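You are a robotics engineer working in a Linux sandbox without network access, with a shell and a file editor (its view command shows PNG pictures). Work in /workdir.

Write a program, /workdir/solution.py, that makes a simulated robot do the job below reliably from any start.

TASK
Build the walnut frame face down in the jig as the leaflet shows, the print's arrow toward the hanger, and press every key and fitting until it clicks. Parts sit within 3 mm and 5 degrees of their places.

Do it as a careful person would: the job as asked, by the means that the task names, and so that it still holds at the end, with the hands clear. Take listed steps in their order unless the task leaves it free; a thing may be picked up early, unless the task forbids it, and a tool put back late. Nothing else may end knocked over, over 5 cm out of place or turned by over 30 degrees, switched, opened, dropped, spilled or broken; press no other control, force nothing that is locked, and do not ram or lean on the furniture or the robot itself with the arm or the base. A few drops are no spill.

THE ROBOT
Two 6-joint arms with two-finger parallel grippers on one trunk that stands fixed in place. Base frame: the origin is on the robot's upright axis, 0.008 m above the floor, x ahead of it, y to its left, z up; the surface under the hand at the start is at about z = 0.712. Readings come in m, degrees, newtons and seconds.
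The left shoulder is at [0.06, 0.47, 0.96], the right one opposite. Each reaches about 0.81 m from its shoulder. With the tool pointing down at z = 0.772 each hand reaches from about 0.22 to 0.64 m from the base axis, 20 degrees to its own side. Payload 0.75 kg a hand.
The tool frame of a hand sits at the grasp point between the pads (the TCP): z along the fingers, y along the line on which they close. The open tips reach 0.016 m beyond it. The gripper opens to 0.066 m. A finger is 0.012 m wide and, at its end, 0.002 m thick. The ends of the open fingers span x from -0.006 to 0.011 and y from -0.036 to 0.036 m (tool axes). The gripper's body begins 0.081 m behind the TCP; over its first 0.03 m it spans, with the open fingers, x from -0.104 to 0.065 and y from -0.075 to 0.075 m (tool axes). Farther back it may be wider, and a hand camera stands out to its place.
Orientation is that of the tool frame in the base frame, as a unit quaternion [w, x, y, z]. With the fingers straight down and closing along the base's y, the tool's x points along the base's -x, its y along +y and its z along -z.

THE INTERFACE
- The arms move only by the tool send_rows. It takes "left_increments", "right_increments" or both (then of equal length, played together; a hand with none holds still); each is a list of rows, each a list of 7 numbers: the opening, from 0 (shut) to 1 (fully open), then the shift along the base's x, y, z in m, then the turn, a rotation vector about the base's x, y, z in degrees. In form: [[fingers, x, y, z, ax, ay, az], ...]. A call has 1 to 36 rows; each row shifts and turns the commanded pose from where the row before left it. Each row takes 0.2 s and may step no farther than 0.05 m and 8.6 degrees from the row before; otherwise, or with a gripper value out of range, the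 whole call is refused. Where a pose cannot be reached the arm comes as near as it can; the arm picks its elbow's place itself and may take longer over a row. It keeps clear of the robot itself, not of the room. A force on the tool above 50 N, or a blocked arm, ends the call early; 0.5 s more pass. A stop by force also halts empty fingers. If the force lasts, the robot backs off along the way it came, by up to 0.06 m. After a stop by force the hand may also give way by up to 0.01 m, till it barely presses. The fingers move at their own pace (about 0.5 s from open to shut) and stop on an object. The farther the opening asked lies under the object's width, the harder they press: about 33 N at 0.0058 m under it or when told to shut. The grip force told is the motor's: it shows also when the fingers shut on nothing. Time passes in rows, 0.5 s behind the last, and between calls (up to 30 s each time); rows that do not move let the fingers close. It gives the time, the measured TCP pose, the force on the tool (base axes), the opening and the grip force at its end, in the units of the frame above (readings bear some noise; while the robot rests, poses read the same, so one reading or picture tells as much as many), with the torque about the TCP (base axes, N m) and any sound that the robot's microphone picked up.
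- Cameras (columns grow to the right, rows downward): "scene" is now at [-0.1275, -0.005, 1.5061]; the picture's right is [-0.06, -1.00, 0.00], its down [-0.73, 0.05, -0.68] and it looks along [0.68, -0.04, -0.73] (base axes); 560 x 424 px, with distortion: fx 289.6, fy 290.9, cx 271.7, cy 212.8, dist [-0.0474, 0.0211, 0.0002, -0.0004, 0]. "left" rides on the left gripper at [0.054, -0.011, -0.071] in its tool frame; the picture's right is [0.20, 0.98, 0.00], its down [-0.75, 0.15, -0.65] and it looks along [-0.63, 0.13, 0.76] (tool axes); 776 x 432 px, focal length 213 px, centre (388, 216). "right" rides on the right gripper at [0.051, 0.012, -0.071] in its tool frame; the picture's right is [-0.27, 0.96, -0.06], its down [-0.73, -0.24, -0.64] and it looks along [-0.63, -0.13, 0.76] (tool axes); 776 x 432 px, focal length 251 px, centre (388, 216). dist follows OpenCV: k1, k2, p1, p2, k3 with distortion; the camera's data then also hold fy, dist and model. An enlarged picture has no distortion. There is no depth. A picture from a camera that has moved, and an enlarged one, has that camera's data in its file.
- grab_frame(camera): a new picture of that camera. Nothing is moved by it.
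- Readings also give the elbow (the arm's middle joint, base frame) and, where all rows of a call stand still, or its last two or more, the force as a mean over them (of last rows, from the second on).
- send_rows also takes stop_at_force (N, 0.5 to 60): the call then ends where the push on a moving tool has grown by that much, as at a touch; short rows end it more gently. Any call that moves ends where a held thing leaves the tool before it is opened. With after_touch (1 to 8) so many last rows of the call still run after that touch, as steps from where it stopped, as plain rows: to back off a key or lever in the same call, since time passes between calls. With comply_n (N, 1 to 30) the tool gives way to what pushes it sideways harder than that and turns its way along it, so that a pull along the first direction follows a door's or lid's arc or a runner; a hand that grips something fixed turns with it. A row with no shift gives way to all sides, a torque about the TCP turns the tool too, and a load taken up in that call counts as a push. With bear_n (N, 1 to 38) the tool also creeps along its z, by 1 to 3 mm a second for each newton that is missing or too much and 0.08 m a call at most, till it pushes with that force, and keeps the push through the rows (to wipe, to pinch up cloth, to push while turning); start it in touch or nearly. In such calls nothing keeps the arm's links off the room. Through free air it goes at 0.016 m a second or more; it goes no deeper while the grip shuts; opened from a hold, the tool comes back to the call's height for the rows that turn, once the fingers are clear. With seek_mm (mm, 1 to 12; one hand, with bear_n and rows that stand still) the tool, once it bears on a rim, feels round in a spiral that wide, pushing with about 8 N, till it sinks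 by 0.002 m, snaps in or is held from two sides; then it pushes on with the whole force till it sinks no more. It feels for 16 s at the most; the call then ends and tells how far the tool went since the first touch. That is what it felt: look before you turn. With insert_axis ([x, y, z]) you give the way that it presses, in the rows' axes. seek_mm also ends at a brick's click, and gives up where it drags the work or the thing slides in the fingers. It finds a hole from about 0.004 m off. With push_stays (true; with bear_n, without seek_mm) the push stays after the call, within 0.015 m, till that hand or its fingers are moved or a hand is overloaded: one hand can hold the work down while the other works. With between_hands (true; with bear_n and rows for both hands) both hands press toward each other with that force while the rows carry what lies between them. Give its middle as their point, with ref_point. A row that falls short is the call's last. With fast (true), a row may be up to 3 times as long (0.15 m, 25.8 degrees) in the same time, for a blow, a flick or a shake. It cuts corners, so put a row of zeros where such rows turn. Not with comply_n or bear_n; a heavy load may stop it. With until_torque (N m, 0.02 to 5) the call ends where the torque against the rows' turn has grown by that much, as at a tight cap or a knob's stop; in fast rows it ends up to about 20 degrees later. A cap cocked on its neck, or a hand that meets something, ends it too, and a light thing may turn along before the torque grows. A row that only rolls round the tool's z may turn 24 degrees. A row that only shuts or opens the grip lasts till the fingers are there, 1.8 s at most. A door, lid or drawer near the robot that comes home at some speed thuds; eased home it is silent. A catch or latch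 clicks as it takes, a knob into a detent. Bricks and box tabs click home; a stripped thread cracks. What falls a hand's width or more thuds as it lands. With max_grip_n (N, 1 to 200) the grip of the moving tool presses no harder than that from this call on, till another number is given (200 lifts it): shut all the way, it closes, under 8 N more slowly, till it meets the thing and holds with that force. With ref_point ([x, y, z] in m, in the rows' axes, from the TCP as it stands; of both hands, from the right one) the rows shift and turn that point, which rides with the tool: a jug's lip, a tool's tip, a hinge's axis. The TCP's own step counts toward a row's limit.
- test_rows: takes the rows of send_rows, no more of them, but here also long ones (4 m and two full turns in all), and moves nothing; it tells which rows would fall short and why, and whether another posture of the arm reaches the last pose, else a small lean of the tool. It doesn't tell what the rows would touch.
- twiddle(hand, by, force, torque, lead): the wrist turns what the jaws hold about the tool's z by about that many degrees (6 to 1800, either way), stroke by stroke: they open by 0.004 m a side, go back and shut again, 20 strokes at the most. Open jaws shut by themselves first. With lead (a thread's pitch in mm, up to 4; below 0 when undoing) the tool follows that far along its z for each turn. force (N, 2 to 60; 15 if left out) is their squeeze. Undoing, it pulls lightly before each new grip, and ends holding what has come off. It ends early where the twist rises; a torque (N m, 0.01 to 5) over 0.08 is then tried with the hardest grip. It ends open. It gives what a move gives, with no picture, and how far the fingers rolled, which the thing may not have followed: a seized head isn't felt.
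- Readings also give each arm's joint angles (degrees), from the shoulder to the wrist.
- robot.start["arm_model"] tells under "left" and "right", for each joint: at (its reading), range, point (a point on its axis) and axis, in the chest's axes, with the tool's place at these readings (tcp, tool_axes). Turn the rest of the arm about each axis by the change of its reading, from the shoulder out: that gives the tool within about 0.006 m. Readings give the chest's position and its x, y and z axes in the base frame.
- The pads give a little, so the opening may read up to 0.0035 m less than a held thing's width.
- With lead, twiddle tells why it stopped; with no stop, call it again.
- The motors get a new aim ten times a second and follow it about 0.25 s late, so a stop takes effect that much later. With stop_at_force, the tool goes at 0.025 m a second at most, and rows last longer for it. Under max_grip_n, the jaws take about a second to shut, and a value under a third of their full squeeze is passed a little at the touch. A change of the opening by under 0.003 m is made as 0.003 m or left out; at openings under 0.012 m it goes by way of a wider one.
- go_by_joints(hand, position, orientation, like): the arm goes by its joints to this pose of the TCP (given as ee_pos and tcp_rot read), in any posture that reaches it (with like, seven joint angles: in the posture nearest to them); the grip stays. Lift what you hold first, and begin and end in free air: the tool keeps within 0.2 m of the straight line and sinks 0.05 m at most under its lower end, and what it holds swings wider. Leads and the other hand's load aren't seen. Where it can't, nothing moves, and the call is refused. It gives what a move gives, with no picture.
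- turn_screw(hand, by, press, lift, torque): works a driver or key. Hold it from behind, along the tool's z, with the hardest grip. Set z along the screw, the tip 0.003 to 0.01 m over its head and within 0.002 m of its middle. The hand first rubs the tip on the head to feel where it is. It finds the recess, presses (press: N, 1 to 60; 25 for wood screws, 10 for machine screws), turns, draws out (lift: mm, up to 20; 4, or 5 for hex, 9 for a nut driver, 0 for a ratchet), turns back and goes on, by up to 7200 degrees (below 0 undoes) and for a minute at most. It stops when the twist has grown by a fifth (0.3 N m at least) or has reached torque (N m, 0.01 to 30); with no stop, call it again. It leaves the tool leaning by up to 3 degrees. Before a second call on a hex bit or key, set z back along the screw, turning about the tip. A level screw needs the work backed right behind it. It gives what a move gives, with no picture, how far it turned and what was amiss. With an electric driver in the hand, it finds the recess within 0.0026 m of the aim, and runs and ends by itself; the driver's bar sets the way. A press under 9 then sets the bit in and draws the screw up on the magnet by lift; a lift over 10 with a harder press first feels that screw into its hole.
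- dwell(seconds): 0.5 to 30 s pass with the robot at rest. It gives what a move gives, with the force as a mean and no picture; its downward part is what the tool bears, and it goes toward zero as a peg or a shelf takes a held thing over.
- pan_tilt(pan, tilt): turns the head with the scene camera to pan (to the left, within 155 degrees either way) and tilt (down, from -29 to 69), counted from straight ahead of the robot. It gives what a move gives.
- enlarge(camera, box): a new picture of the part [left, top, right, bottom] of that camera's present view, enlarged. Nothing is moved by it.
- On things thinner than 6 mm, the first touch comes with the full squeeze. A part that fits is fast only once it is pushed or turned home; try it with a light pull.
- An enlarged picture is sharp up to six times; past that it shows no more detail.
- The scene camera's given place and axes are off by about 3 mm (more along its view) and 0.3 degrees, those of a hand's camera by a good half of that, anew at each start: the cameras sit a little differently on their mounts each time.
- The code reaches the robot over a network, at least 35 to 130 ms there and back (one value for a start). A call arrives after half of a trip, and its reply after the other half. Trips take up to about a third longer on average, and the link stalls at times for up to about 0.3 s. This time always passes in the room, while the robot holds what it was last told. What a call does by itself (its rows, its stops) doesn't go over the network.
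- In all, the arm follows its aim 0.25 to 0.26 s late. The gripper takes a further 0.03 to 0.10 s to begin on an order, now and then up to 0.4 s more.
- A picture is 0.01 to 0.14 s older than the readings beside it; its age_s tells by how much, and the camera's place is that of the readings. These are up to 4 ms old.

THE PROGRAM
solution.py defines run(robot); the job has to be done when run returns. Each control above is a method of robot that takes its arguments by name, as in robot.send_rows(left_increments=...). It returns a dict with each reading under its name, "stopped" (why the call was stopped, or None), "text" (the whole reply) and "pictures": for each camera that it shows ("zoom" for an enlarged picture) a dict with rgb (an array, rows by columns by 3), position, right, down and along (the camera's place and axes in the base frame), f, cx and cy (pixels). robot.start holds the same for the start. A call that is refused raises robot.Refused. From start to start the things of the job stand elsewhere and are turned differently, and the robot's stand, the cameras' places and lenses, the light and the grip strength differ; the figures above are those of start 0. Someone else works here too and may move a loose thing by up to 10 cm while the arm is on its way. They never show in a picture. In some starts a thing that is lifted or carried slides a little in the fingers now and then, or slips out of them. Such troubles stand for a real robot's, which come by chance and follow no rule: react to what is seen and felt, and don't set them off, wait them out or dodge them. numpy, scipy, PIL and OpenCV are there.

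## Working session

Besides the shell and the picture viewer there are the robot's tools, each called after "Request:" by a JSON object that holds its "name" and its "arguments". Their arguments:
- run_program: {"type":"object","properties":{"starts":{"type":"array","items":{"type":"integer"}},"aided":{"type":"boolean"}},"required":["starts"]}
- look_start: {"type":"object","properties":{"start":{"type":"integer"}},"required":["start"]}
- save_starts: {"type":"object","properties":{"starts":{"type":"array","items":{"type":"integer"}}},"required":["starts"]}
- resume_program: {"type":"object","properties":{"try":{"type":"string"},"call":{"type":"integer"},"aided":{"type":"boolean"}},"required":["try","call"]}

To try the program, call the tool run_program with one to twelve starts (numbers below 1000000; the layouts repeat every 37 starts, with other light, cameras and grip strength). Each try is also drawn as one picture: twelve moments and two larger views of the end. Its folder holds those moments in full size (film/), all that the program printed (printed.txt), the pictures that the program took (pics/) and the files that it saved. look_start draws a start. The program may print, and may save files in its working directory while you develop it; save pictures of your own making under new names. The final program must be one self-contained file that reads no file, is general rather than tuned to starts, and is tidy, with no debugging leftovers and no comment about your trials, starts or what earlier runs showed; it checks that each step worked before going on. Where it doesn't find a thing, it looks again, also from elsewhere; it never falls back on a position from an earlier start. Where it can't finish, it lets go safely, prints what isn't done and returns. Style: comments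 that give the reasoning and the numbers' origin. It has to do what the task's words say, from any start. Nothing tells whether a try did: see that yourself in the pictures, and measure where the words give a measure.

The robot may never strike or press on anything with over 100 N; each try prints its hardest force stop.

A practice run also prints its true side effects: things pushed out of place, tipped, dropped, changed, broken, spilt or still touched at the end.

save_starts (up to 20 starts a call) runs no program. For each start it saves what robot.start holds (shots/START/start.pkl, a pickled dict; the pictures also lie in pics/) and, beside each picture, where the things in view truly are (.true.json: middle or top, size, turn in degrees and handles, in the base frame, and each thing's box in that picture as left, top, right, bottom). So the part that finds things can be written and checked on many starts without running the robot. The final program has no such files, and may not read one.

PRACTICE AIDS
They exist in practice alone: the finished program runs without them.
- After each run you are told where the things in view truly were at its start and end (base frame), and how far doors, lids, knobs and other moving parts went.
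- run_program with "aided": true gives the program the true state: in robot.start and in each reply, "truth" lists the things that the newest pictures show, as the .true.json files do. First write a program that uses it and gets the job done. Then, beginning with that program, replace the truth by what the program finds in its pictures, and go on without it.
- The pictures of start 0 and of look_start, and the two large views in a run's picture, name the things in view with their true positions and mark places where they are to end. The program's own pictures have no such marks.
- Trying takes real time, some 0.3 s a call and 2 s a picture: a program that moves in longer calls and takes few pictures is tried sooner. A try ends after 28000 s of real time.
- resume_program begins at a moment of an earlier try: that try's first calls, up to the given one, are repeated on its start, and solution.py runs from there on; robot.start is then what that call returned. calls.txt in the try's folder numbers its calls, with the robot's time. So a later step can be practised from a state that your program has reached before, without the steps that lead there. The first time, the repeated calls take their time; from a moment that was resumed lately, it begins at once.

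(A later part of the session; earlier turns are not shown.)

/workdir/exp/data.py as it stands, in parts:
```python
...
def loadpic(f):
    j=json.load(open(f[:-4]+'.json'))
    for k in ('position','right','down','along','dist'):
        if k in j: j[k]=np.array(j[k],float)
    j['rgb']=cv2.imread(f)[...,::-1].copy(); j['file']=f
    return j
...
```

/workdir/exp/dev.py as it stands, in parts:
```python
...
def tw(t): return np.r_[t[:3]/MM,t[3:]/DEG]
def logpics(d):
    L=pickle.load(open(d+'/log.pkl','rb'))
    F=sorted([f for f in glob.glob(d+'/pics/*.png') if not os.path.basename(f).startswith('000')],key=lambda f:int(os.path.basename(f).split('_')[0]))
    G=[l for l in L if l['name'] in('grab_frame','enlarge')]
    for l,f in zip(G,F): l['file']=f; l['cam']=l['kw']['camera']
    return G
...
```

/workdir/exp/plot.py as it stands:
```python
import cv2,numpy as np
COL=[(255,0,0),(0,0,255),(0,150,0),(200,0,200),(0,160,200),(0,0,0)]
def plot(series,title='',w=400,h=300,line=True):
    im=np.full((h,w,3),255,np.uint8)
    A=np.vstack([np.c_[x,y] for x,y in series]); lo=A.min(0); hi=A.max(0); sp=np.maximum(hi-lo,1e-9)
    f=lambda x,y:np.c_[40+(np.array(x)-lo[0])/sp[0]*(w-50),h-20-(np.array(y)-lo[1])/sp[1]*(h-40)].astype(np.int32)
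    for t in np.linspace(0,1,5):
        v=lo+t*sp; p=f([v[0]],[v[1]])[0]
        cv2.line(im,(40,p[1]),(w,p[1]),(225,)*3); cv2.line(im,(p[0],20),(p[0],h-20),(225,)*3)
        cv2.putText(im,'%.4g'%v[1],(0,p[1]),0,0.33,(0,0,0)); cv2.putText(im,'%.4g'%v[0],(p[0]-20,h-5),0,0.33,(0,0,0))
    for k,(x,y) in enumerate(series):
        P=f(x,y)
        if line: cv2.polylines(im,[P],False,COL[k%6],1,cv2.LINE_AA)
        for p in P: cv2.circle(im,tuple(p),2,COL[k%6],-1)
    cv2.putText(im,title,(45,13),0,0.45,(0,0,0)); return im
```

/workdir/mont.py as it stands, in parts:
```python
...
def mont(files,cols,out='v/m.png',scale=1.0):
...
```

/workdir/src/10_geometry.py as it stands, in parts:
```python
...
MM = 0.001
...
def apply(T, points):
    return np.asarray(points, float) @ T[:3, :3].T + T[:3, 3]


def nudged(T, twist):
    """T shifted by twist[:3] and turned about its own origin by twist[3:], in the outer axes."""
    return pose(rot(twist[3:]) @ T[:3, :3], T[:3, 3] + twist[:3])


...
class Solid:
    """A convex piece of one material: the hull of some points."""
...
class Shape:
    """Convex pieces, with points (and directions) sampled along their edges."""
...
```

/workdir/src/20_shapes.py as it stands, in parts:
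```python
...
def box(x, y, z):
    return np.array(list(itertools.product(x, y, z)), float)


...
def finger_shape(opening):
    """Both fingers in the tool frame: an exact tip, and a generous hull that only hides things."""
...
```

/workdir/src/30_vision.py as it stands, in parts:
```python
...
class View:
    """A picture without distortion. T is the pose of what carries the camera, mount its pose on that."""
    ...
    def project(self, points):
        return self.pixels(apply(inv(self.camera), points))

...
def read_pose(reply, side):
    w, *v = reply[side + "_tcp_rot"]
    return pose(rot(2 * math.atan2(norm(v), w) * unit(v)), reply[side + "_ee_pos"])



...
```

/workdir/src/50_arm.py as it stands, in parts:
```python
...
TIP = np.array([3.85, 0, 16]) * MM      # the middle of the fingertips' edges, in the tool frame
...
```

```bash
cd /workdir && cat src/50_arm.py src/60_bench.py
```

```text
# ---------------------------------------------------------------------------------------------
# One arm. Paths are planned by the joints and sent as rows of the commanded pose.
# ---------------------------------------------------------------------------------------------

WIDEST = 0.066
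DOWN = np.diag([-1.0, 1, -1])
TIP = np.array([3.85, 0, 16]) * MM      # the middle of the fingertips' edges, in the tool frame


class Trouble(Exception):
    """A step did not work; the message says what was seen or felt."""


class Link:
    """Passes calls to the robot and keeps the newest readings."""

    def __init__(self, robot):
        self.robot, self.readings, self.clicks = robot, robot.start, 0

    def call(self, name, **arguments):
        try:
            reply = getattr(self.robot, name)(**arguments)
        except self.robot.Refused as refusal:
            raise Trouble(f"{name} was refused: {refusal}") from refusal
        if "left_ee_pos" in reply:
            self.readings = reply
        return reply

    def picture(self, camera, box=None):
        if box is None:
            return self.call("grab_frame", camera=camera)["pictures"][camera]
        return self.call("enlarge", camera=camera, box=[int(round(b)) for b in box])["pictures"]["zoom"]


class Arm:
    def __init__(self, link, side):
        start = link.robot.start
        self.link, self.side, self.sign = link, side, 1 if side == "left" else -1
        self.nominal = self.chain = Chain(start, side)      # as the motors tell it, and as it truly is
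        self.shoulder = self.nominal.points[1]
        self.lens = start["pictures"][side]
        self.mount = inv(read_pose(start, side)) @ camera_pose(self.lens)
        self.command = self.joints
        self.opening = WIDEST
        self.held = None
        # Friction stops each joint short of its command, by this much when it last rose (first
        # row) or fell. These are first guesses; each move measures them again.
        self.lag = np.radians([[0.13, -0.15, -0.05, 0.25, 0.25, 0.25], [-0.13, -2.6, -0.65, -0.25, -0.25, -0.25]])

    def reading(self, name):
        return np.array(self.link.readings[f"{self.side}_{name}"])

    @property
    def joints(self):
        """The joint readings, refined to agree with the tool's pose, which is told more finely."""
        rough = np.radians(self.reading("joint angles"))[JOINTS]
        fine = self.nominal.solve(read_pose(self.link.readings, self.side), rough)
        return rough if fine is None or np.abs(fine - rough).max() > 1.5 * DEG else fine

    @property
    def pose(self):
        return self.chain.tool(self.joints)

    def allowed(self, q):
        """Within the joints' ranges, with elbow and wrist bent enough for rows to steer them."""
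        margin = np.radians([5, 2, 12, 8, 8, 4])
        return q is not None and (q > self.chain.low + margin).all() and (q < self.chain.high - margin).all() and q[4] > 12 * DEG

    def reach(self, T):
        """The joint angles, elbow up and wrist bent downward, that put the tool at T, or None."""
        out = apply(T, -0.2 * EZ) - self.shoulder       # the wrist lies 0.2 m behind the TCP
        if not 0.17 < norm(out[:2]) < norm(out) + 1e-9 < 0.606:
            return None
        azimuth, fold = math.atan2(out[1], out[0]), math.acos(norm(out) / 0.606)
        rise = math.asin(out[2] / norm(out))
        # Upper arm and forearm are equally long; the upper arm rises at 78.8 degrees at reading 0.
        q = np.array([-self.sign * azimuth, 78.8 * DEG - rise - fold, 11.2 * DEG + 2 * fold, 0, 0, 0])
        _, _, axes = self.chain.links(q)
        ahead = -self.sign * axes[3]
        q[4] = math.acos(np.clip(ahead @ T[:3, 2], -1, 1))
        q[3] = math.atan2(cross(axes[4], cross(ahead, T[:3, 2])) @ axes[3], axes[4] @ cross(ahead, T[:3, 2]))
        q[5] = -self.sign * yaw_of(inv(self.chain.tool(q)) @ T)
        q = self.chain.solve(T, q)
        if q is not None:
            q[5] = wrap(q[5])
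        return q if self.allowed(q) else None

    def rows(self, path, step=0.04, twist=8.0):
        """Rows that take the command through these joint angles, by straight lines in joint space."""
        rows, T = [], self.nominal.tool(self.command)
        for goal in path:
            start = self.command
            speed = np.array([self.nominal.jacobian(q)[1] @ (goal - start) for q in np.linspace(start, goal, 5)])
            n = 1 + int(max(norm(speed[:, :3]).max() / step, norm(speed[:, 3:]).max() / (twist * DEG)))
            for q in np.linspace(start, goal, n + 1)[1:]:
                T, before = self.nominal.tool(q), T
                change = difference(T, before)
                rows.append([self.opening / WIDEST, *change[:3].tolist(), *(change[3:] / DEG).tolist()])
            self.command = goal
        return rows

    def still(self, count):
        return [[self.opening / WIDEST, 0, 0, 0, 0, 0, 0]] * count

    def send(self, rows, **options):
        for first in range(0, len(rows), 36):
            reply = self.link.call("send_rows", **{self.side + "_increments": rows[first:first + 36]}, **options)
            if reply["stopped"]:
                break
        return reply

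    def anchor(self, q):
        """Set the command outright. Rows only add to it, and a stop leaves it unknown."""
        T = self.nominal.tool(q)
        vector = rotvec(T)
        quaternion = [math.cos(norm(vector) / 2), *(math.sin(norm(vector) / 2) * unit(vector)).tolist()]
        self.link.call("go_by_joints", hand=self.side, position=T[:3, 3].tolist(), orientation=quaternion,
                       like=np.degrees(np.insert(q, 2, 0)).tolist())
        self.command = q

    def follow(self, path, step=0.04):
        """Move the joints through path, leading each by its lag so that it comes to rest on the goal."""
        before, command, commands = self.joints, self.command, []
        for goal in path:
            falls, moves = (goal < before).astype(int), np.abs(goal - before) > 1e-5
            command = np.where(moves, goal + self.lag[falls, range(6)], command)
            commands.append(command)
            before = goal
        reply = self.send(self.rows(commands, step) + self.still(1))
        if reply["stopped"]:
            raise Trouble(f"the {self.side} arm was stopped: {reply['stopped']}")
        self.lag[falls[moves], moves] = (command - self.joints)[moves]

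    def grip(self, opening, **options):
        self.opening = float(np.clip(opening, 0, WIDEST))
        self.send(self.still(3), **options)
        return float(self.reading("grip_width"))

    def look(self, at=None, radius=0.03):
        """A picture by the hand's camera: all of its view, or enlarged about a point."""
        box = None
        if at is not None:
            whole = View(self.lens, self.pose, self.mount)
            ring = whole.project(at + radius * np.r_[np.eye(3), -np.eye(3)])
            half = whole.size * np.clip((np.ptp(ring, axis=0) / whole.size).max(), 0.2, 1) / 2
            middle = np.clip((ring.min(0) + ring.max(0)) / 2, half, whole.size - half)
            box = np.r_[middle - half, middle + half]
        return View(self.link.picture(self.side, box), self.pose, self.mount, self.side)

    def fingers(self):
        return Body("fingers", finger_shape(float(self.reading("grip_width"))), np.eye(4), self.side)


# ---------------------------------------------------------------------------------------------
# The bench: what is known of it, and how things are found on it.
# ---------------------------------------------------------------------------------------------

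LOOSE = {"long": 2, "short": 2, "hanger": 1, "key": 4, "button": 4, "buffer": 2}
SHEETS = ["pane", "mount", "print", "backing"]      # in the order of the leaflet's steps 4 to 7
ROUND = ("button", "buffer")
# How each material differs from the table's top, which cancels a camera's gain and colour cast:
# the ranges of log brightness, red - green and yellow - blue.
RANGES = {"table": ((-0.75, 0.3), (-0.06, 0.06), (-0.09, 0.09)),
          "ply": ((-0.15, 0.8), (0.15, 0.48), (0.2, 0.58)),
          "walnut": ((-0.85, 0.1), (0.22, 0.68), (0.08, 0.55)),
          "brass": ((-1.2, 1.0), (0.03, 0.65), (0.52, 2.5)),
          "black": ((-2.5, -0.45), (-0.02, 0.24), (-0.2, 0.12)),
          "white": ((0.15, 1.3), (-0.02, 0.24), (-0.2, 0.12))}
# For each kind: its material, and the height (mm) and outline by which it is sought from above.
STAMPS = {"jig": ("ply", DIM["plate_z"], box((-120, 120), (-145, 145), (0,))[[0, 1, 3, 2], :2]),
          "leaflet": ("white", 0, [(0, -210), (12, -210), (12, 210), (0, 210)]),
          "long": ("walnut", 24, [(-114, 0), (114, 0), (90, 24), (-90, 24)]),
          "short": ("walnut", 24, [(-89, 0), (89, 0), (65, 24), (-65, 24)]),
          "hanger": ("brass", 9, [(-22, -6), (22, -6), (22, 6), (-22, 6)]),
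          "key": ("brass", 7, lathe([(8, 0)])[:, :2]),
          "button": ("black", 6, lathe([(13, 0)])[:, :2]),
          "buffer": ("white", 12, lathe([(7, 0)])[:, :2])}


class Chart:
    """A view redrawn from straight above, true for things at one height."""

    def __init__(self, view, middle, half, z, cell=1.5 * MM):
        self.cell = cell
        x, y = np.meshgrid(*[np.arange(m - h, m + h, cell) for m, h in zip(middle, half)])
        self.points = np.dstack([x, y, np.full_like(x, z)])
        uv = np.clip(view.project(self.points), -1, 9999)
        self.seen = view.inside(uv)
        self.looks = opponent(cv2.blur(view.sample(uv), (3, 3)))

    def like(self, material, table):
        low, high = np.array(RANGES[material]).T
        step = (self.looks - table) / (0.36, 1, 1)
        return (((step > low) & (step < high)).all(-1) & self.seen).astype(np.float32)

    def matches(self, likeness, outline, yaws, count):
        """Where the outline is filled and a band around it is not: (score, x, y, yaw), best first."""
        r = int(norm(outline).max() / self.cell) + 6
        best, turned = np.full(likeness.shape, -1.0), np.zeros(likeness.shape)
        for yaw in yaws:
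            inside = np.zeros((2 * r + 1, 2 * r + 1), np.float32)
            corners = outline @ rot(EZ * yaw)[:2, :2].T / self.cell + r
            cv2.fillPoly(inside, [np.round(corners * 16).astype(np.int32)], 1, shift=4)
            band = cv2.dilate(inside, np.ones((9, 9))) - cv2.dilate(inside, np.ones((3, 3)))
            score = cv2.filter2D(likeness, -1, inside / inside.sum() - 0.6 * band / band.sum(), borderType=cv2.BORDER_CONSTANT)
            turned[score > best] = yaw
            best = np.maximum(best, score)
        out = []
        while len(out) < count and best.max() > 0.25:
            at = np.unravel_index(best.argmax(), best.shape)
            out.append((best[at], *self.points[at][:2], turned[at]))
            cv2.circle(best, (int(at[1]), int(at[0])), int(0.013 / self.cell), -1, -1)
        return out


class Bench:
    def __init__(self):
        self.scale, self.table = 1.0, 0.72      # both only a first guess, until the arms have measured them
        self.bodies = []
        self.jig = self.rack = None

    def make(self, kind, T):
        return Body(kind, make_shape(kind, self.scale), T)

    def of(self, *kinds):
        return [b for b in self.bodies if b.kind in kinds]

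    def mm(self, *values):
        """Kit millimetres in metres."""
        return np.array(values, float).squeeze() * self.scale * MM

    def table_look(self, view, others=()):
        """The colour of the bare table in this view."""
        chart = Chart(view, (0.47, 0), (0.22, 0.45), self.table, 0.01)
        bare = chart.seen.ravel() & (view.cast(self.bodies + list(others), view.project(chart.points.reshape(-1, 3)))[1] == TABLE)
        return np.median(chart.looks.reshape(-1, 3)[bare if bare.sum() > 10 else slice(None)], 0)

    def settle(self, view, body, reach, others=(), yaws=(0,), free=spread(4, 0.3, 0, 8)):
        """Fit a body that lies within reach of its pose, trying these further yaws; returns the match."""
        bodies = [b for b in self.bodies if b is not body] + [body, *others]
        middle, T0, tries = body.middle, body.T, []
        pixels = view.f / norm(middle - view.camera[:3, 3])
        for yaw in yaws:
            body.T = shift(middle) @ turn(EZ * yaw * DEG) @ shift(-middle) @ T0
            move, score = slide(view, [Edges(view, body, [body])], reach * pixels, max(1, round(pixels * 0.7 * MM)))
            tries.append((score, shift(view.on_plane(view.project(middle) + move, middle[2]) - middle) @ body.T))
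        results = []
        for _, body.T in sorted(tries, key=lambda t: -t[0])[:3]:
            share, count = fit([view], bodies, [body], [([body], free)], (max(5, pixels * 4 * MM), max(3, pixels * 1.2 * MM), 3))[body]
            results.append((share * count / (count + 3), body.T))
        match, body.T = max(results, key=lambda r: r[0])
        return match

    def overlaps(self, body):
        points = apply(body.T, np.r_[body.shape.points, [s.centre for s in body.shape.solids]])
        return any(b is not body and b.distance(points).min() < -2.5 * MM for b in self.bodies)

    def seek(self, view, kind, count, middle=(0.5, 0), half=(0.32, 0.58), others=(), free=spread(4, 0.3, 0, 8)):
        """Add up to count parts of a kind that show in the view and are not known yet; returns them."""
        material, height, outline = STAMPS[kind]
        chart = Chart(view, middle, half, self.table + self.mm(height))
        likeness = chart.like(material, self.table_look(view, others))
        stamp_yaws = {"long": range(0, 360, 4), "short": range(0, 360, 4), "hanger": range(0, 180, 10)}.get(kind, (0,))
        fit_yaws = range(0, 180, 15) if kind == "key" else (0,) if kind in ROUND else (0, 180)
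        scored = []
        for _, x, y, yaw in chart.matches(likeness, self.mm(*outline), np.radians(stamp_yaws), 60):
            body = self.make(kind, flat(x, y, self.table, yaw))
            hidden = view.cast([b for b in self.bodies if b.kind != "pane"] + list(others), view.project([body.middle]))[0][0] < 9
            if not hidden and not any(s > 0.85 and b.distance([body.middle])[0] < 3 * MM for s, b in scored):
                scored.append((self.settle(view, body, 7 * MM, others, fit_yaws, free), body))
        found = []
        for score, body in sorted(scored, key=lambda s: -s[0]):
            body.score = score
            if score > 0.6 and len(found) < count and not self.overlaps(body):
                self.bodies.append(body)
                found.append(body)
        self.rejected = [b for s, b in scored if b not in found and not self.overlaps(b)]
        return found

    def survey(self, view):
        """Find the jig, the leaflet, the rack with its sheets, and the loose parts in the scene's picture."""
        table = self.table_look(view)

        def stamp(kind, middle, half, yaws):
            material, height, outline = STAMPS[kind]
            chart = Chart(view, middle, half, self.table + height * MM, 3 * MM)
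            found = chart.matches(chart.like(material, table), np.array(outline) * MM, np.radians(yaws), 1)
            if not found:
                raise Trouble(f"the {kind} was not seen")
            return flat(*found[0][1:3], self.table + height * MM, found[0][3])

        self.jig = self.make("jig", stamp("jig", (0.5, 0), (0.3, 0.4), range(-30, 31, 3)))
        if fit([view], [self.jig], [self.jig], [([self.jig], spread(30, 50, 0, 3))], (30, 15, 6, 3))[self.jig][0] < 0.6:
            raise Trouble("the jig's edges were not seen")
        # One picture can't tell a larger jig from a nearer one: set it on the table and scale it.
        eye, seen = view.camera[:3, 3], self.jig.T[:3, 3]
        self.scale = (eye[2] - self.table) / (eye[2] - seen[2] + DIM["plate_z"] * MM)
        self.jig = self.make("jig", pose(self.jig.T[:3, :3], eye + (seen - eye) * self.scale))
        # The leaflet is an A3 board that leans back by 30 degrees.
        wedge = np.r_[box((0, 0.15), (-0.21, 0.21), (0,)), box((0.15,), (-0.21, 0.21), (0.26,))]
        leaflet = stamp("leaflet", apply(self.jig.T, 0.2 * EX), (0.12, 0.35), range(-21, 22))
        self.bodies = [self.jig, Body("leaflet", Shape([Solid(wedge, "white")], 0.01), leaflet)]
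        self.find_rack(view, table)
        self.find_clutter(view, table)
        for kind, count in LOOSE.items():
            self.seek(view, kind, count)

    def sheet_in_slot(self, kind, slot):
        """A sheet on its long edge, leaning back by 3 degrees; the backing's studs face the robot."""
        toward = -1 if kind == "backing" else 1
        foot = self.mm((slot - 1.5) * DIM["slot"] - 3.3, 0, DIM["rack_z"])
        upright = pose(np.c_[EZ, -toward * EY, toward * EX], self.mm(-1.5 * toward, 0, DIM["sheet_x"]))
        return self.make(kind, self.rack.T @ pose(rot(EY * 3 * DEG), foot) @ upright)

    def find_rack(self, view, table):
        """The rack is found by its front rail, which stands clear; each slot's sheet by its colour."""
        chart = Chart(view, (0.5, 0), (0.3, 0.55), self.table + self.mm(12), 3 * MM)
        likeness = chart.like("ply", table) * (self.jig.distance(chart.points.reshape(-1, 3)) > 0.015).reshape(chart.seen.shape)
        tries = []
        for _, x, y, yaw in chart.matches(likeness, self.mm((-8, -75), (8, -75), (8, 75), (-8, 75)), [yaw_of(self.jig.T)], 6):
            self.rack = self.make("rack", flat(x, y, self.table, yaw) @ shift(self.mm(70, 0, 0)))
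            group = [self.rack] + [self.sheet_in_slot(kind, slot) for slot, kind in enumerate(SHEETS)]
            move, middle = slide(view, [Edges(view, b, group) for b in group], 30)[0], self.rack.middle
            for body in group:
                body.T = shift(view.on_plane(view.project(middle) + move, middle[2]) - middle) @ body.T
            match = fit([view], self.bodies + group, group, [(group, spread(5, 0.5, 0, 1))], (10, 4, 3))
            tries.append((np.mean([share for share, _ in match.values()]), group))
        match, group = max(tries, key=lambda t: t[0], default=(0, None))
        self.rack_match = match
        if match < 0.5:
            raise Trouble("the rack with its four sheets was not seen")
        self.rack = group[0]
        self.bodies += group

    def find_clutter(self, view, table):
        """Large dark things, such as the label dispenser, become blocks to keep away from."""
        chart = Chart(view, (0.58, 0), (0.25, 0.75), self.table, 4 * MM)
        dark = cv2.morphologyEx(chart.like("black", table).astype(np.uint8), cv2.MORPH_OPEN, np.ones((9, 9)))
        count, labels = cv2.connectedComponents(dark)
        for label in range(1, count):
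            spots = chart.points[labels == label]
            if view.cast(self.bodies, view.project([spots.mean(0)]))[1][0] == TABLE:
                outline = cv2.boxPoints(cv2.minAreaRect(spots[:, :2].astype(np.float32)))
                self.bodies.append(Body("clutter", Shape([Solid(prism(outline, self.table, self.table + 0.12), "unknown")], 0.01), np.eye(4)))
```

```bash
cd /workdir && cat exp/dev.py exp/hook.py exp/e2.py exp/f14.py; cat exp/f8.py exp/f2.py
```

```text
import sys,glob,os,time,pickle,json
sys.path.insert(0,'/workdir/exp'); sys.path.insert(0,'/workdir')
for _f in sorted(glob.glob('/workdir/src/*.py')): exec(compile(open(_f).read(),_f,'exec'))
from data import loadpic,pics
from mont import mont
from plot import plot
np.set_printoptions(precision=2,suppress=True,linewidth=200)
def draw(view,bodies,used=None,k=1,text='',gamma=0.65):
    im=(255*(view.rgb[...,::-1]/255.)**gamma).astype(np.uint8).copy()
    if k!=1: im=cv2.resize(im,None,fx=k,fy=k,interpolation=cv2.INTER_CUBIC)
    for b in used or bodies:
        e=Edges(view,b,bodies)
        if not len(e): continue
        e.measure(3)
        for p,s in zip(e.uv,e.support()):
            cv2.circle(im,tuple(np.round(((p+.5)*k-.5)*16).astype(int)),10,(0,255,0) if s>0.3 else (0,0,255),-1,cv2.LINE_AA,4)
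    cv2.putText(im,text,(3,14),0,0.5,(0,255,255)); return im
def tw(t): return np.r_[t[:3]/MM,t[3:]/DEG]
def logpics(d):
    L=pickle.load(open(d+'/log.pkl','rb'))
    F=sorted([f for f in glob.glob(d+'/pics/*.png') if not os.path.basename(f).startswith('000')],key=lambda f:int(os.path.basename(f).split('_')[0]))
    G=[l for l in L if l['name'] in('grab_frame','enlarge')]
    for l,f in zip(G,F): l['file']=f; l['cam']=l['kw']['camera']
    return G
from scipy.spatial import cKDTree
def refine(items,names,maker,reach=4,prior=2.0):
    """items: (views, body, bodies, basis, arg) with the body's own pose free by basis. One Gauss-Newton step on DIM."""
    H=np.eye(len(names))/prior**2; g=np.zeros(len(names)); cache={}
    for views,body,bodies,basis,arg in items:
        if arg not in cache:
            P=maker(arg); dP=[]
            key=lambda S:np.c_[S.points,np.abs(S.directions)*1e-3]
            for n in names:
                DIM[n]+=0.005; Q=maker(arg); DIM[n]-=0.005
                d,i=cKDTree(key(Q)).query(key(P)); D=(Q.points[i]-P.points)/0.005; D[d>5e-5]=0; dP.append(D)
            cache[arg]=P,np.array(dP)
        body.shape,dP=cache[arg]; A=[];B=[];O=[];M=[]
        for v in views:
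            e=Edges(v,body,bodies)
            if not len(e): continue
            e.measure(reach); T=v.outer(body)@body.T
            A.append(np.einsum('nj,knj->nk',e.gradient()@T[:3,:3],dP[:,e.index])); B.append(e.jacobian(v.outer(body),body.T)@basis); O.append(e.offset); M.append(e.merit)
        if not A: continue
        A,B,O,M=map(np.concatenate,(A,B,O,M)); w=M*np.exp(-.5*(O/(reach*0.5))**2); t=w.sum(1); r=(w*O).sum(1)/(t+1e-9); w=t/(t+.25)/(3+len(t)/50)/0.5**2
        Bi=np.linalg.inv((B.T*w)@B+np.eye(B.shape[1])); AB=(A.T*w)@B
        H+=(A.T*w)@A-AB@Bi@AB.T; g+=(A.T*w)@r-AB@Bi@((B.T*w)@r)
    C=np.linalg.inv(H); d=C@g
    for n,x in zip(names,d): DIM[n]+=x
    cache={}
    for views,body,bodies,basis,arg in items:
        if arg not in cache: cache[arg]=maker(arg)
        body.shape=cache[arg]
    return ' '.join('%s=%.2f(%.2f)'%(n,DIM[n],s) for n,s in zip(names,np.sqrt(np.diag(C))))
KIND={'long moulding':'long','short moulding':'short','dovetail key':'key','retaining button':'button','wall buffer':'buffer','sawtooth hanger':'hanger'}
def truth_bodies(T,s=None):
    s=s or [t for t in T if t['name']=='long moulding'][0]['size'][0]/0.228; S={}; out=[]
    for t in T:
        k=KIND.get(t['name'])
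        if not k: continue
        if k not in S: S[k]=make_shape(k,s)
        P=flat(*t['centre'],t['yaw']*DEG)@shift(-S[k].centre); b=Body(k,S[k],P); b.truth=t; out.append(b)
    return out,s
def crop(view,bodies,b,size=180,pad=1.25,at=None,rad=None,text='',raw=False):
    X=b.middle if at is None else at; c=view.project(X) if b.hand is None else view.pixels(apply(view.outer(b),X)); Z=apply(view.outer(b),X)[2]
    r=(rad or b.shape.radius)*pad*view.f/Z; k=size/2/r
    M=np.array([[k,0,size/2-.5-k*c[0]],[0,k,size/2-.5-k*c[1]]])
    im=cv2.warpAffine((255*(view.rgb[...,::-1]/255.)**0.65).astype(np.uint8),M,(size,size),flags=cv2.INTER_CUBIC)
    if not raw:
      for bb in ([b] if at is None else bodies):
        e=Edges(view,bb,bodies)
        if len(e):
            e.measure(3)
            for p,s in zip(e.uv@M[:,:2].T+M[:,2],e.support()): cv2.circle(im,tuple(np.round(p*16).astype(int)),12,(0,255,0) if s>0.3 else (0,0,255),-1,cv2.LINE_AA,4)
    cv2.putText(im,text,(2,11),0,0.38,(0,255,255)); return im

# ---- dev only ----
import pickle,time,os,sys
np.set_printoptions(precision=2,suppress=True,linewidth=220)
LOG=[]
def tw(t): return np.r_[t[:3]/MM,t[3:]/DEG]
_call=Link.call
def call(self,name,**kw):
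    t=time.time(); r=_call(self,name,**kw)
    LOG.append(dict(n=len(LOG)+1,name=name,kw=kw,real=time.time()-t,r={k:v for k,v in r.items() if k!='pictures'},last={k:v for k,v in self.readings.items() if k not in('pictures','truth')}))
    return r
Link.call=call
def save_log(robot):
    pickle.dump(LOG,open('log.pkl','wb')); pickle.dump({k:v for k,v in robot.start.items() if k!='pictures'},open('start.pkl','wb'))
def run(robot):
    try: go(robot)
    finally: save_log(robot)
def run(robot):
    b=Bot(robot); s=robot.start
    pickle.dump({k:v for k,v in s.items() if k!='pictures'},open('start.pkl','wb'))
    L=np.array([0.22,0.60,1.0])-s['left_ee_pos']; R=np.array([0.22,-0.60,1.0])-s['right_ee_pos']
    n=16
    b.call('send_rows',left_increments=[[1,*(L/n),0,0,0]]*n,right_increments=[[1,*(R/n),0,0,0]]*n)
    b.call('pan_tilt',pan=0,tilt=52)
    p=b.pic('scene')
    for v in (-0.12,0.14):
        for u in (-0.51,-0.17,0.17,0.51):
            w=0.2*p['f']; h=0.15*p['f']; c=(p['cx']+u*p['f'],p['cy']+v*p['f'])
            b.call('enlarge',camera='scene',box=[int(c[0]-w),int(c[1]-h),int(c[0]+w),int(c[1]+h)])
    b.save()
from dev import *
ims=[]; R=[]
_seek=Bench.seek
def seek(self,view,kind,*a,**k):
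    f=_seek(self,view,kind,*a,**k); print(kind[:3],[int(b.score*100) for b in f],int(max([b.score*100 for b in self.rejected]+[0])),end=' | '); return f
Bench.seek=seek
for k in range(12):
    d='runs/004_start%d'%k; v=stitched(pics(d,'zoom')); B=Bench(); t=time.time(); print(k,end=' ')
    try: B.survey(v)
    except Trouble as e: print(e); continue
    print('rack %.2f'%B.rack_match,(apply(inv(B.jig.T),B.rack.T[:3,3])*1e3).round(),len(B.of('clutter')),'%.1fs'%(time.time()-t)); R.append((v,B))
    if k in (0,1): ims.append(draw(v,B.bodies)[100:740,0:1750])
mont(ims,1); pickle.dump(R,open('/tmp/f14.pkl','wb'))
from dev import *
O=pickle.load(open('/tmp/f2.pkl','rb')); ims=[]
for d,o in O.items():
    st=pickle.load(open(d+'/start.pkl','rb')); B,s=truth_bodies(st['truth'])
    jig=Body('jig',make_shape('jig',s),o['jig'].copy()); 
    fit(o['scene'],B+[jig],[b for b in B if b.kind!='key'],[(o['scene'],spread(4,4,.4,.4))],(20,10,4)); fit(o['scene'],B+[jig],[jig],[([jig],spread(5,5,0.01,1))],(20,10,4)); print(jig.T[:3,3]*1e3,(jig.T[2,3]-B[0].T[2,3])/s*1e3)
    for h in('left','right'):
        R=o[h]['R']; K=o[h]['K']; x=o[h]['x']
        def model(x,r): return nudged(jig.T,x[12:18])@inv(jig.T)@K.tool(r['q']+x[:6])@nudged(np.eye(4),x[6:12])
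        off=[]
        for r in R:
            F=Body('fingers',finger_shape(r['g']),np.eye(4),r['v'].hand); r['F']=F
            if r['g']>0.02: fit([r['v']],[F],[F],[([F],spread(2,2,.01,.01))],(12,6,3)); off.append(F.T[:3,3])
        off=np.mean(off,0)
        for it in range(4):
            for r in R:
                v=r['v']; v.T=model(x,r); r['F'].T=shift(off); S=spread(6,6,2,2)
                f=fit([v],B+[jig,r['F']],[jig],[([v],S)],(12,6,3) if it<2 else (5,3,3)); r['score']=f[jig][0]
                S=np.linalg.inv(S); C=np.linalg.inv(S@fit.information@S); r['C']=C; r['W']=np.linalg.cholesky(np.linalg.inv(C+spread(.3,.3,.1,.1)**2)).T
            good=[r for r in R if r['score']>0.72]
            def res(x): return np.r_[np.concatenate([r['W']@difference(r['v'].T,model(x,r)) for r in good]),x[:6]/(3*DEG),(x[6:9]+off)/.0002,x[9:12]/(.2*DEG),x[12:15]/.005,x[15:18]/(.3*DEG)]
            x=least_squares(res,x,loss='soft_l1',x_scale=1e-3).x
        E=np.array([tw(difference(r['v'].T,model(x,r))) for r in good])
        print(h,len(good),'dq',x[:6]/DEG,'mount',tw(x[6:12]),'base',tw(x[12:]),'rms',E.std(0))
        Q=[];G=[]
        for r in good:
            T,J=K.jacobian(r['q']+x[:6]); Q.append(np.linalg.solve(J,difference(r['v'].T,model(x,r)))/DEG)
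            c=T[:3,:3]@[0,0,-0.1]; G.append(J.T@np.r_[-EZ,np.cross(c,-EZ)])
        Q=np.array(Q);G=np.array(G); print('   joint rms',Q.std(0))
        for j in (1,2,3,4): ims.append(plot([(G[:,j],Q[:,j])],'%s %s joint %d vs gravity arm'%(d[-1],h,j),line=False,h=220))
        o[h]['x']=x; o['jig2']=jig.T
mont(ims,4); pickle.dump(O,open('/tmp/f8.pkl','wb'))
from dev import *
out={}
for d,s,j0 in (('runs/006_start0',240/228,(0.489,-0.019,0.724,2*DEG)),('runs/006_start7',None,None)):
    st=pickle.load(open(d+'/start.pkl','rb')); G=logpics(d); T=st['truth']
    s=T[0]['size'][0]/0.228; pane=[t for t in T if 'pane' in t['name']][0]; z0=T[0]['foot_top_z'][0]
    jig=Body('jig',make_shape('jig',s),flat(pane['centre'][0],pane['centre'][1]+0.3,z0+0.012*s,(pane['yaw']+90)*DEG))
    V=[View(loadpic(l['file'])) for l in G[1:6]]
    m,sc=slide(V[0],[Edges(V[0],jig,[jig],6)],80); c=V[0].project(jig.T[:3,3]); jig.T[:3,3]=V[0].on_plane(c+m,jig.T[2,3])
    print(d,s,sc,fit(V,[jig],[jig],[([jig],spread(10,10,0.3,3))],(25,12,4,3)).values(), jig.T[:3,3]*1e3,rotvec(jig.T)/DEG, z0+0.012*s)
    out[d]=dict(s=s,jig=jig.T.copy(),scene=V)
    for h in ('left','right'):
        K=Chain(st,h); L=[l for l in G if l['cam']==h][:30]; R=[]
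        for l in L:
            p=loadpic(l['file']); T=read_pose(l['last'],h); q=K.solve(T,np.radians(l['last'][h+'_joint angles'])[JOINTS])
            R.append(dict(p=p,T=T,q=q,mount=inv(T)@camera_pose(p),g=l['last'][h+'_grip_width'],qc=K.solve(pose(l['R'][h],l['p'][h]),q)))
        x=np.zeros(18)
        def model(x,r): return nudged(jig.T,x[12:18])@inv(jig.T)@K.tool(r['q']+x[:6])@nudged(np.eye(4),x[6:12])
        for it in range(3):
            for r in R:
                v=View(r['p'],model(x,r),r['mount'],h); F=Body('fingers',finger_shape(r['g']),np.eye(4),h)
                if it==0: aim_camera(v,[jig,F],[jig],40,(-5,-2.5,0,2.5,5),(0.95,1,1.05))
                f=fit([v],[jig,F],[jig],[([v],spread(15,15,5,5))],(12,6,3) if it<2 else (6,3,3)); r['v']=v; r['score']=f[jig][0]
                S=np.linalg.inv(spread(15,15,5,5)); C=np.linalg.inv(S@fit.information@S); r['C']=C; r['W']=np.linalg.cholesky(np.linalg.inv(C+spread(.3,.3,.1,.1)**2)).T
            good=[r for r in R if r['score']>0.65]
            def res(x): return np.r_[np.concatenate([r['W']@difference(r['v'].T,model(x,r)) for r in good]),x[:6]/(3*DEG),x[6:9]/.003,x[9:12]/(.4*DEG),x[12:15]/.005,x[15:18]/(.5*DEG)]
            x=least_squares(res,x,loss='soft_l1',x_scale=1e-3).x
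            E=np.array([tw(difference(r['v'].T,model(x,r))) for r in good])
            print(h,it,len(good),'dq',x[:6]/DEG,'mount',tw(x[6:12]),'base',tw(x[12:]),'rms',E.std(0))
        print(' fit sd',np.mean([tw(np.sqrt(np.diag(r['C']))) for r in good],0))
        out[d][h]=dict(R=R,x=x,K=K)
pickle.dump(out,open('/tmp/f2.pkl','wb'))
```

View /workdir/start0/pics/000_scene.png

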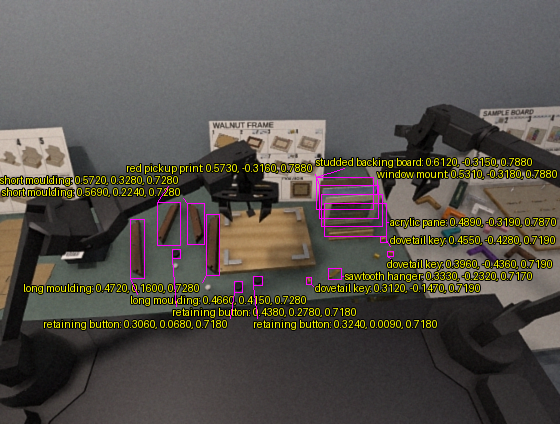

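View /workdir/v/m.png

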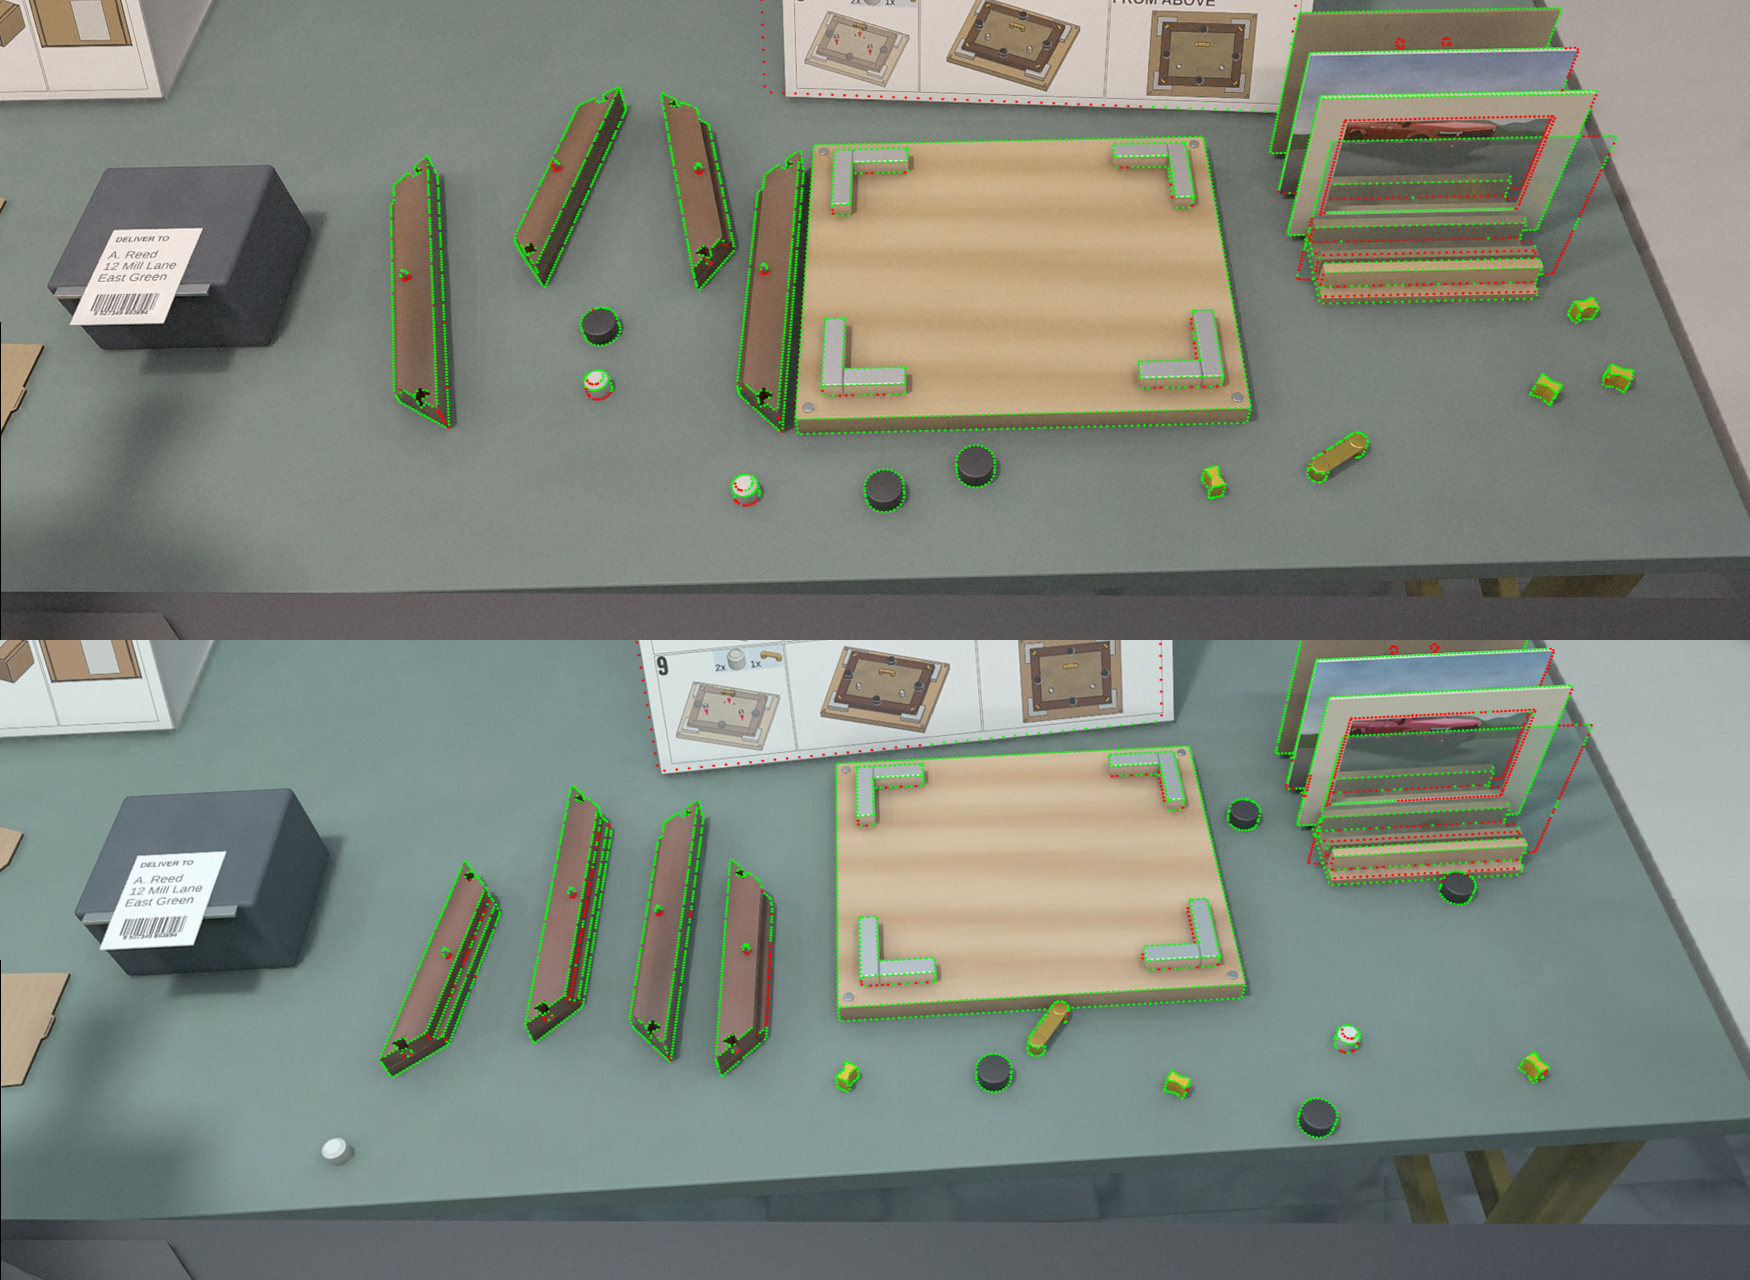

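```bash
cd /workdir && ls runs runs/006_start0/pics | head -150 | tr '\n' ' '; cat mont.py; cat exp/data.py; python3 -c "
import pickle
s=pickle.load(open('shots/0/start.pkl','rb'))
print(s.keys()); print(s['arm_model']['right'])
import json
for t in json.load(open('shots/0/pics/000_scene.true.json')) : print(t)
" 2>&1 | cut -c1-400
```

```text
runs: 002_start0 003_start0 004_start0 004_start1 004_start10 004_start11 004_start2 004_start3 004_start4 004_start5 004_start6 004_start7 004_start8 004_start9 005_start0 005_start1 006_start0 006_start2 006_start7 007_start0 008_start0 009_start1  runs/006_start0/pics: 000_left.json 000_left.png 000_right.json 000_right.png 000_scene.json 000_scene.png 005_scene.json 005_scene.png 006_zoom.json 006_zoom.png 007_zoom.json 007_zoom.png 008_zoom.json 008_zoom.png 009_zoom.json 009_zoom.png 010_zoom.json 010_zoom.png 014_left.json 014_left.png 016_left.json 016_left.png 021_left.json 021_left.png 024_left.json 024_left.png 026_left.json 026_left.png 029_left.json 029_left.png 032_left.json 032_left.png 035_left.json 035_left.png 038_left.json 038_left.png 041_left.json 041_left.png 043_left.json 043_left.png 046_left.json 046_left.png 049_left.json 049_left.png 052_left.json 052_left.png 056_left.json 056_left.png 060_left.json 060_left.png 064_left.json 064_left.png 067_left.json 067_left.png 069_left.json 069_left.png 073_left.json 073_left.png 075_left.json 075_left.png 078_left.json 078_left.png 080_left.json 080_left.png 083_left.json 083_left.png 085_left.json 085_left.png 088_left.json 088_left.png 090_left.json 090_left.png 093_left.json 093_left.png 095_left.json 095_left.png 098_left.json 098_left.png 103_left.json 103_left.png 104_zoom.json 104_zoom.png 107_left.json 107_left.png 108_zoom.json 108_zoom.png 112_left.json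 112_left.png 113_zoom.json 113_zoom.png 118_left.json 118_left.png 119_zoom.json 119_zoom.png 122_left.json 122_left.png 123_zoom.json 123_zoom.png 126_left.json 126_left.png 127_zoom.json 127_zoom.png 132_left.json 132_left.png 133_zoom.json 133_zoom.png 137_left.json 137_left.png 138_zoom.json 138_zoom.png 141_left.json 141_left.png 142_zoom.json 142_zoom.png 148_right.json 148_right.png 151_right.json 151_right.png 154_right.json 154_right.png 157_right.json 157_right.png 159_right.json 159_right.png 162_right.json import sys,cv2,numpy as np
def mont(files,cols,out='v/m.png',scale=1.0):
    ims=[cv2.imread(f) if isinstance(f,str) else f for f in files]
    ims=[cv2.resize(i,None,fx=scale,fy=scale,interpolation=cv2.INTER_CUBIC if scale>1 else cv2.INTER_AREA) for i in ims]
    h=max(i.shape[0] for i in ims); w=max(i.shape[1] for i in ims)
    rows=(len(ims)+cols-1)//cols
    M=np.zeros((rows*h,cols*w,3),np.uint8)
    for k,i in enumerate(ims):
        if isinstance(files[k],str): cv2.putText(i,files[k].split('/')[-1][:-4],(2,12),0,0.4,(0,255,255),1)
        M[k//cols*h:k//cols*h+i.shape[0],k%cols*w:k%cols*w+i.shape[1]]=i
    cv2.imwrite(out,M)
if __name__=='__main__':
    mont(sys.argv[3:],int(sys.argv[1]),scale=float(sys.argv[2]))
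import json,glob,pickle,cv2,numpy as np,os
def loadpic(f):
    j=json.load(open(f[:-4]+'.json'))
    for k in ('position','right','down','along','dist'):
        if k in j: j[k]=np.array(j[k],float)
    j['rgb']=cv2.imread(f)[...,::-1].copy(); j['file']=f
    return j
def pics(d,kind): return [loadpic(f) for f in sorted(glob.glob(f'{d}/pics/*_{kind}.png'),key=lambda f:int(os.path.basename(f).split('_')[0]))]
dict_keys(['stopped', 'text', 'time_s', 'left_ee_pos', 'left_tcp_rot', 'left_force', 'left_ft_torque', 'left_grip_width', 'left_finger_force', 'left_joint angles', 'left_elbow', 'right_ee_pos', 'right_tcp_rot', 'right_force', 'right_ft_torque', 'right_grip_width', 'right_finger_force', 'right_joint angles', 'right_elbow', 'chest position', 'chest axes', 'head pan, tilt', 'pictures', 'arm_model'])
{'at': [23.26, -8.12, 0.0, 103.06, -0.03, 85.76, 23.16], 'range': [[-175.0, 175.0], [-104.0, 70.0], [0.0, 0.0], [2.0, 178.0], [-175.0, 175.0], [-105.0, 126.0], [-175.0, 175.0]], 'point': [[0.06, -0.47, -0.048], [0.06, -0.47, 0.0], [0.06, -0.47, 0.0], [0.0752, -0.4634, 0.3054], [0.2583, -0.3847, 0.2882], [0.3498, -0.3454, 0.2795], [0.3487, -0.346, 0.1748]], 'axis': [[0.0, 0.0, 1.0], [-0.395, 0.9187
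time_s
things
```

```bash
cd /workdir && cat >> src/20_shapes.py <<'EOF'


@functools.lru_cache(maxsize=None)
def hand_shape(opening):
    """The whole hand in the tool frame: fingers, rail, camera, bracket and wrist."""
    blocks = [box((-22, 22), (-75, 75), (-112, -81)),
              np.r_[box((44, 68), (-26, 26), (-92, -62)), box((15,), (-20, 20), (-112, -85))],
              np.r_[box((-106,), (-23, 23), (-122, -93)), box((-20,), (-23, 23), (-150, -108))],
              box((-26, 26), (-32, 32), (-215, -110))]
    return Shape(finger_shape(opening).solids + [Solid(b * MM, "unknown") for b in blocks], 5 * MM)
EOF
cat > exp/f15.py <<'EOF'
from dev import *
d='runs/007_start0'; G=logpics(d); ims=[]
for l in G:
    if l['cam']!='scene' or 'zoom' not in l['file']: continue
    v=View(loadpic(l['file'])); im=(255*(v.rgb[...,::-1]/255.)**0.5).astype(np.uint8).copy()
    for h in('left','right'):
        T=read_pose(l['last'],h)
        for s in hand_shape(l['last'][h+'_grip_width']).solids:
            for a,b in v.project(apply(T,s.edges)):
                if np.abs(np.r_[a,b]).max()<5000: cv2.line(im,tuple(a.astype(int)),tuple(b.astype(int)),(0,255,0),1,cv2.LINE_AA)
    ims.append(im); print(l['file'])
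mont(ims[:3],3)
EOF
python3 exp/f15.py
```

```text
runs/007_start0/pics/008_zoom.png
runs/007_start0/pics/011_zoom.png
runs/007_start0/pics/013_zoom.png
```

View /workdir/v/m.png

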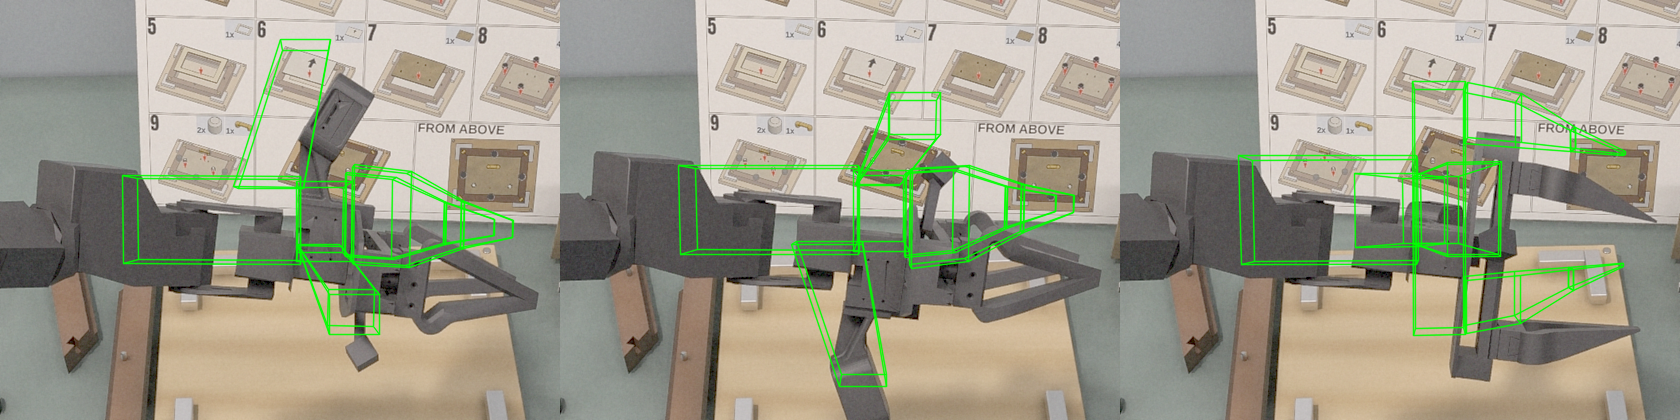

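```bash
cd /workdir && cat > exp/f15.py <<'EOF'
from dev import *
d='runs/007_start0'; G=logpics(d); ims=[]
Z=[l for l in G if l['cam']=='scene' and 'zoom' in l['file']]
# fingertip middle and wrist axis, picked in the pictures
P=[((536,300),(172,237)),((540,277),(170,233)),((527,273),(165,232))]
for l,(a,b) in zip(Z,P):
    v=View(loadpic(l['file'])); im=(255*(v.rgb[...,::-1]/255.)**0.5).astype(np.uint8).copy()
    h='left'; T0=read_pose(l['last'],h)
    f=lambda x:np.r_[(v.project(apply(nudged(T0,x),[TIP*(1,1,1),(0,0,-0.2)]))-[a,b]).ravel(),x[:3]*30,x[3:]*10]
    x=least_squares(f,np.zeros(6)).x; T=nudged(T0,x); print(tw(x))
    for s in hand_shape(l['last'][h+'_grip_width']).solids:
        for a,b in v.project(apply(T,s.edges)): cv2.line(im,tuple(a.astype(int)),tuple(b.astype(int)),(0,255,0),1,cv2.LINE_AA)
    ims.append(im)
mont(ims[:3],3)
EOF
python3 exp/f15.py
```

```text
[-59.29 -13.65   3.49   6.46   0.14  -5.41]
[-59.08 -14.21   1.42   6.1   -0.07  -4.81]
[-43.9  -10.74  -6.73   5.19  -0.21  -4.1 ]
```

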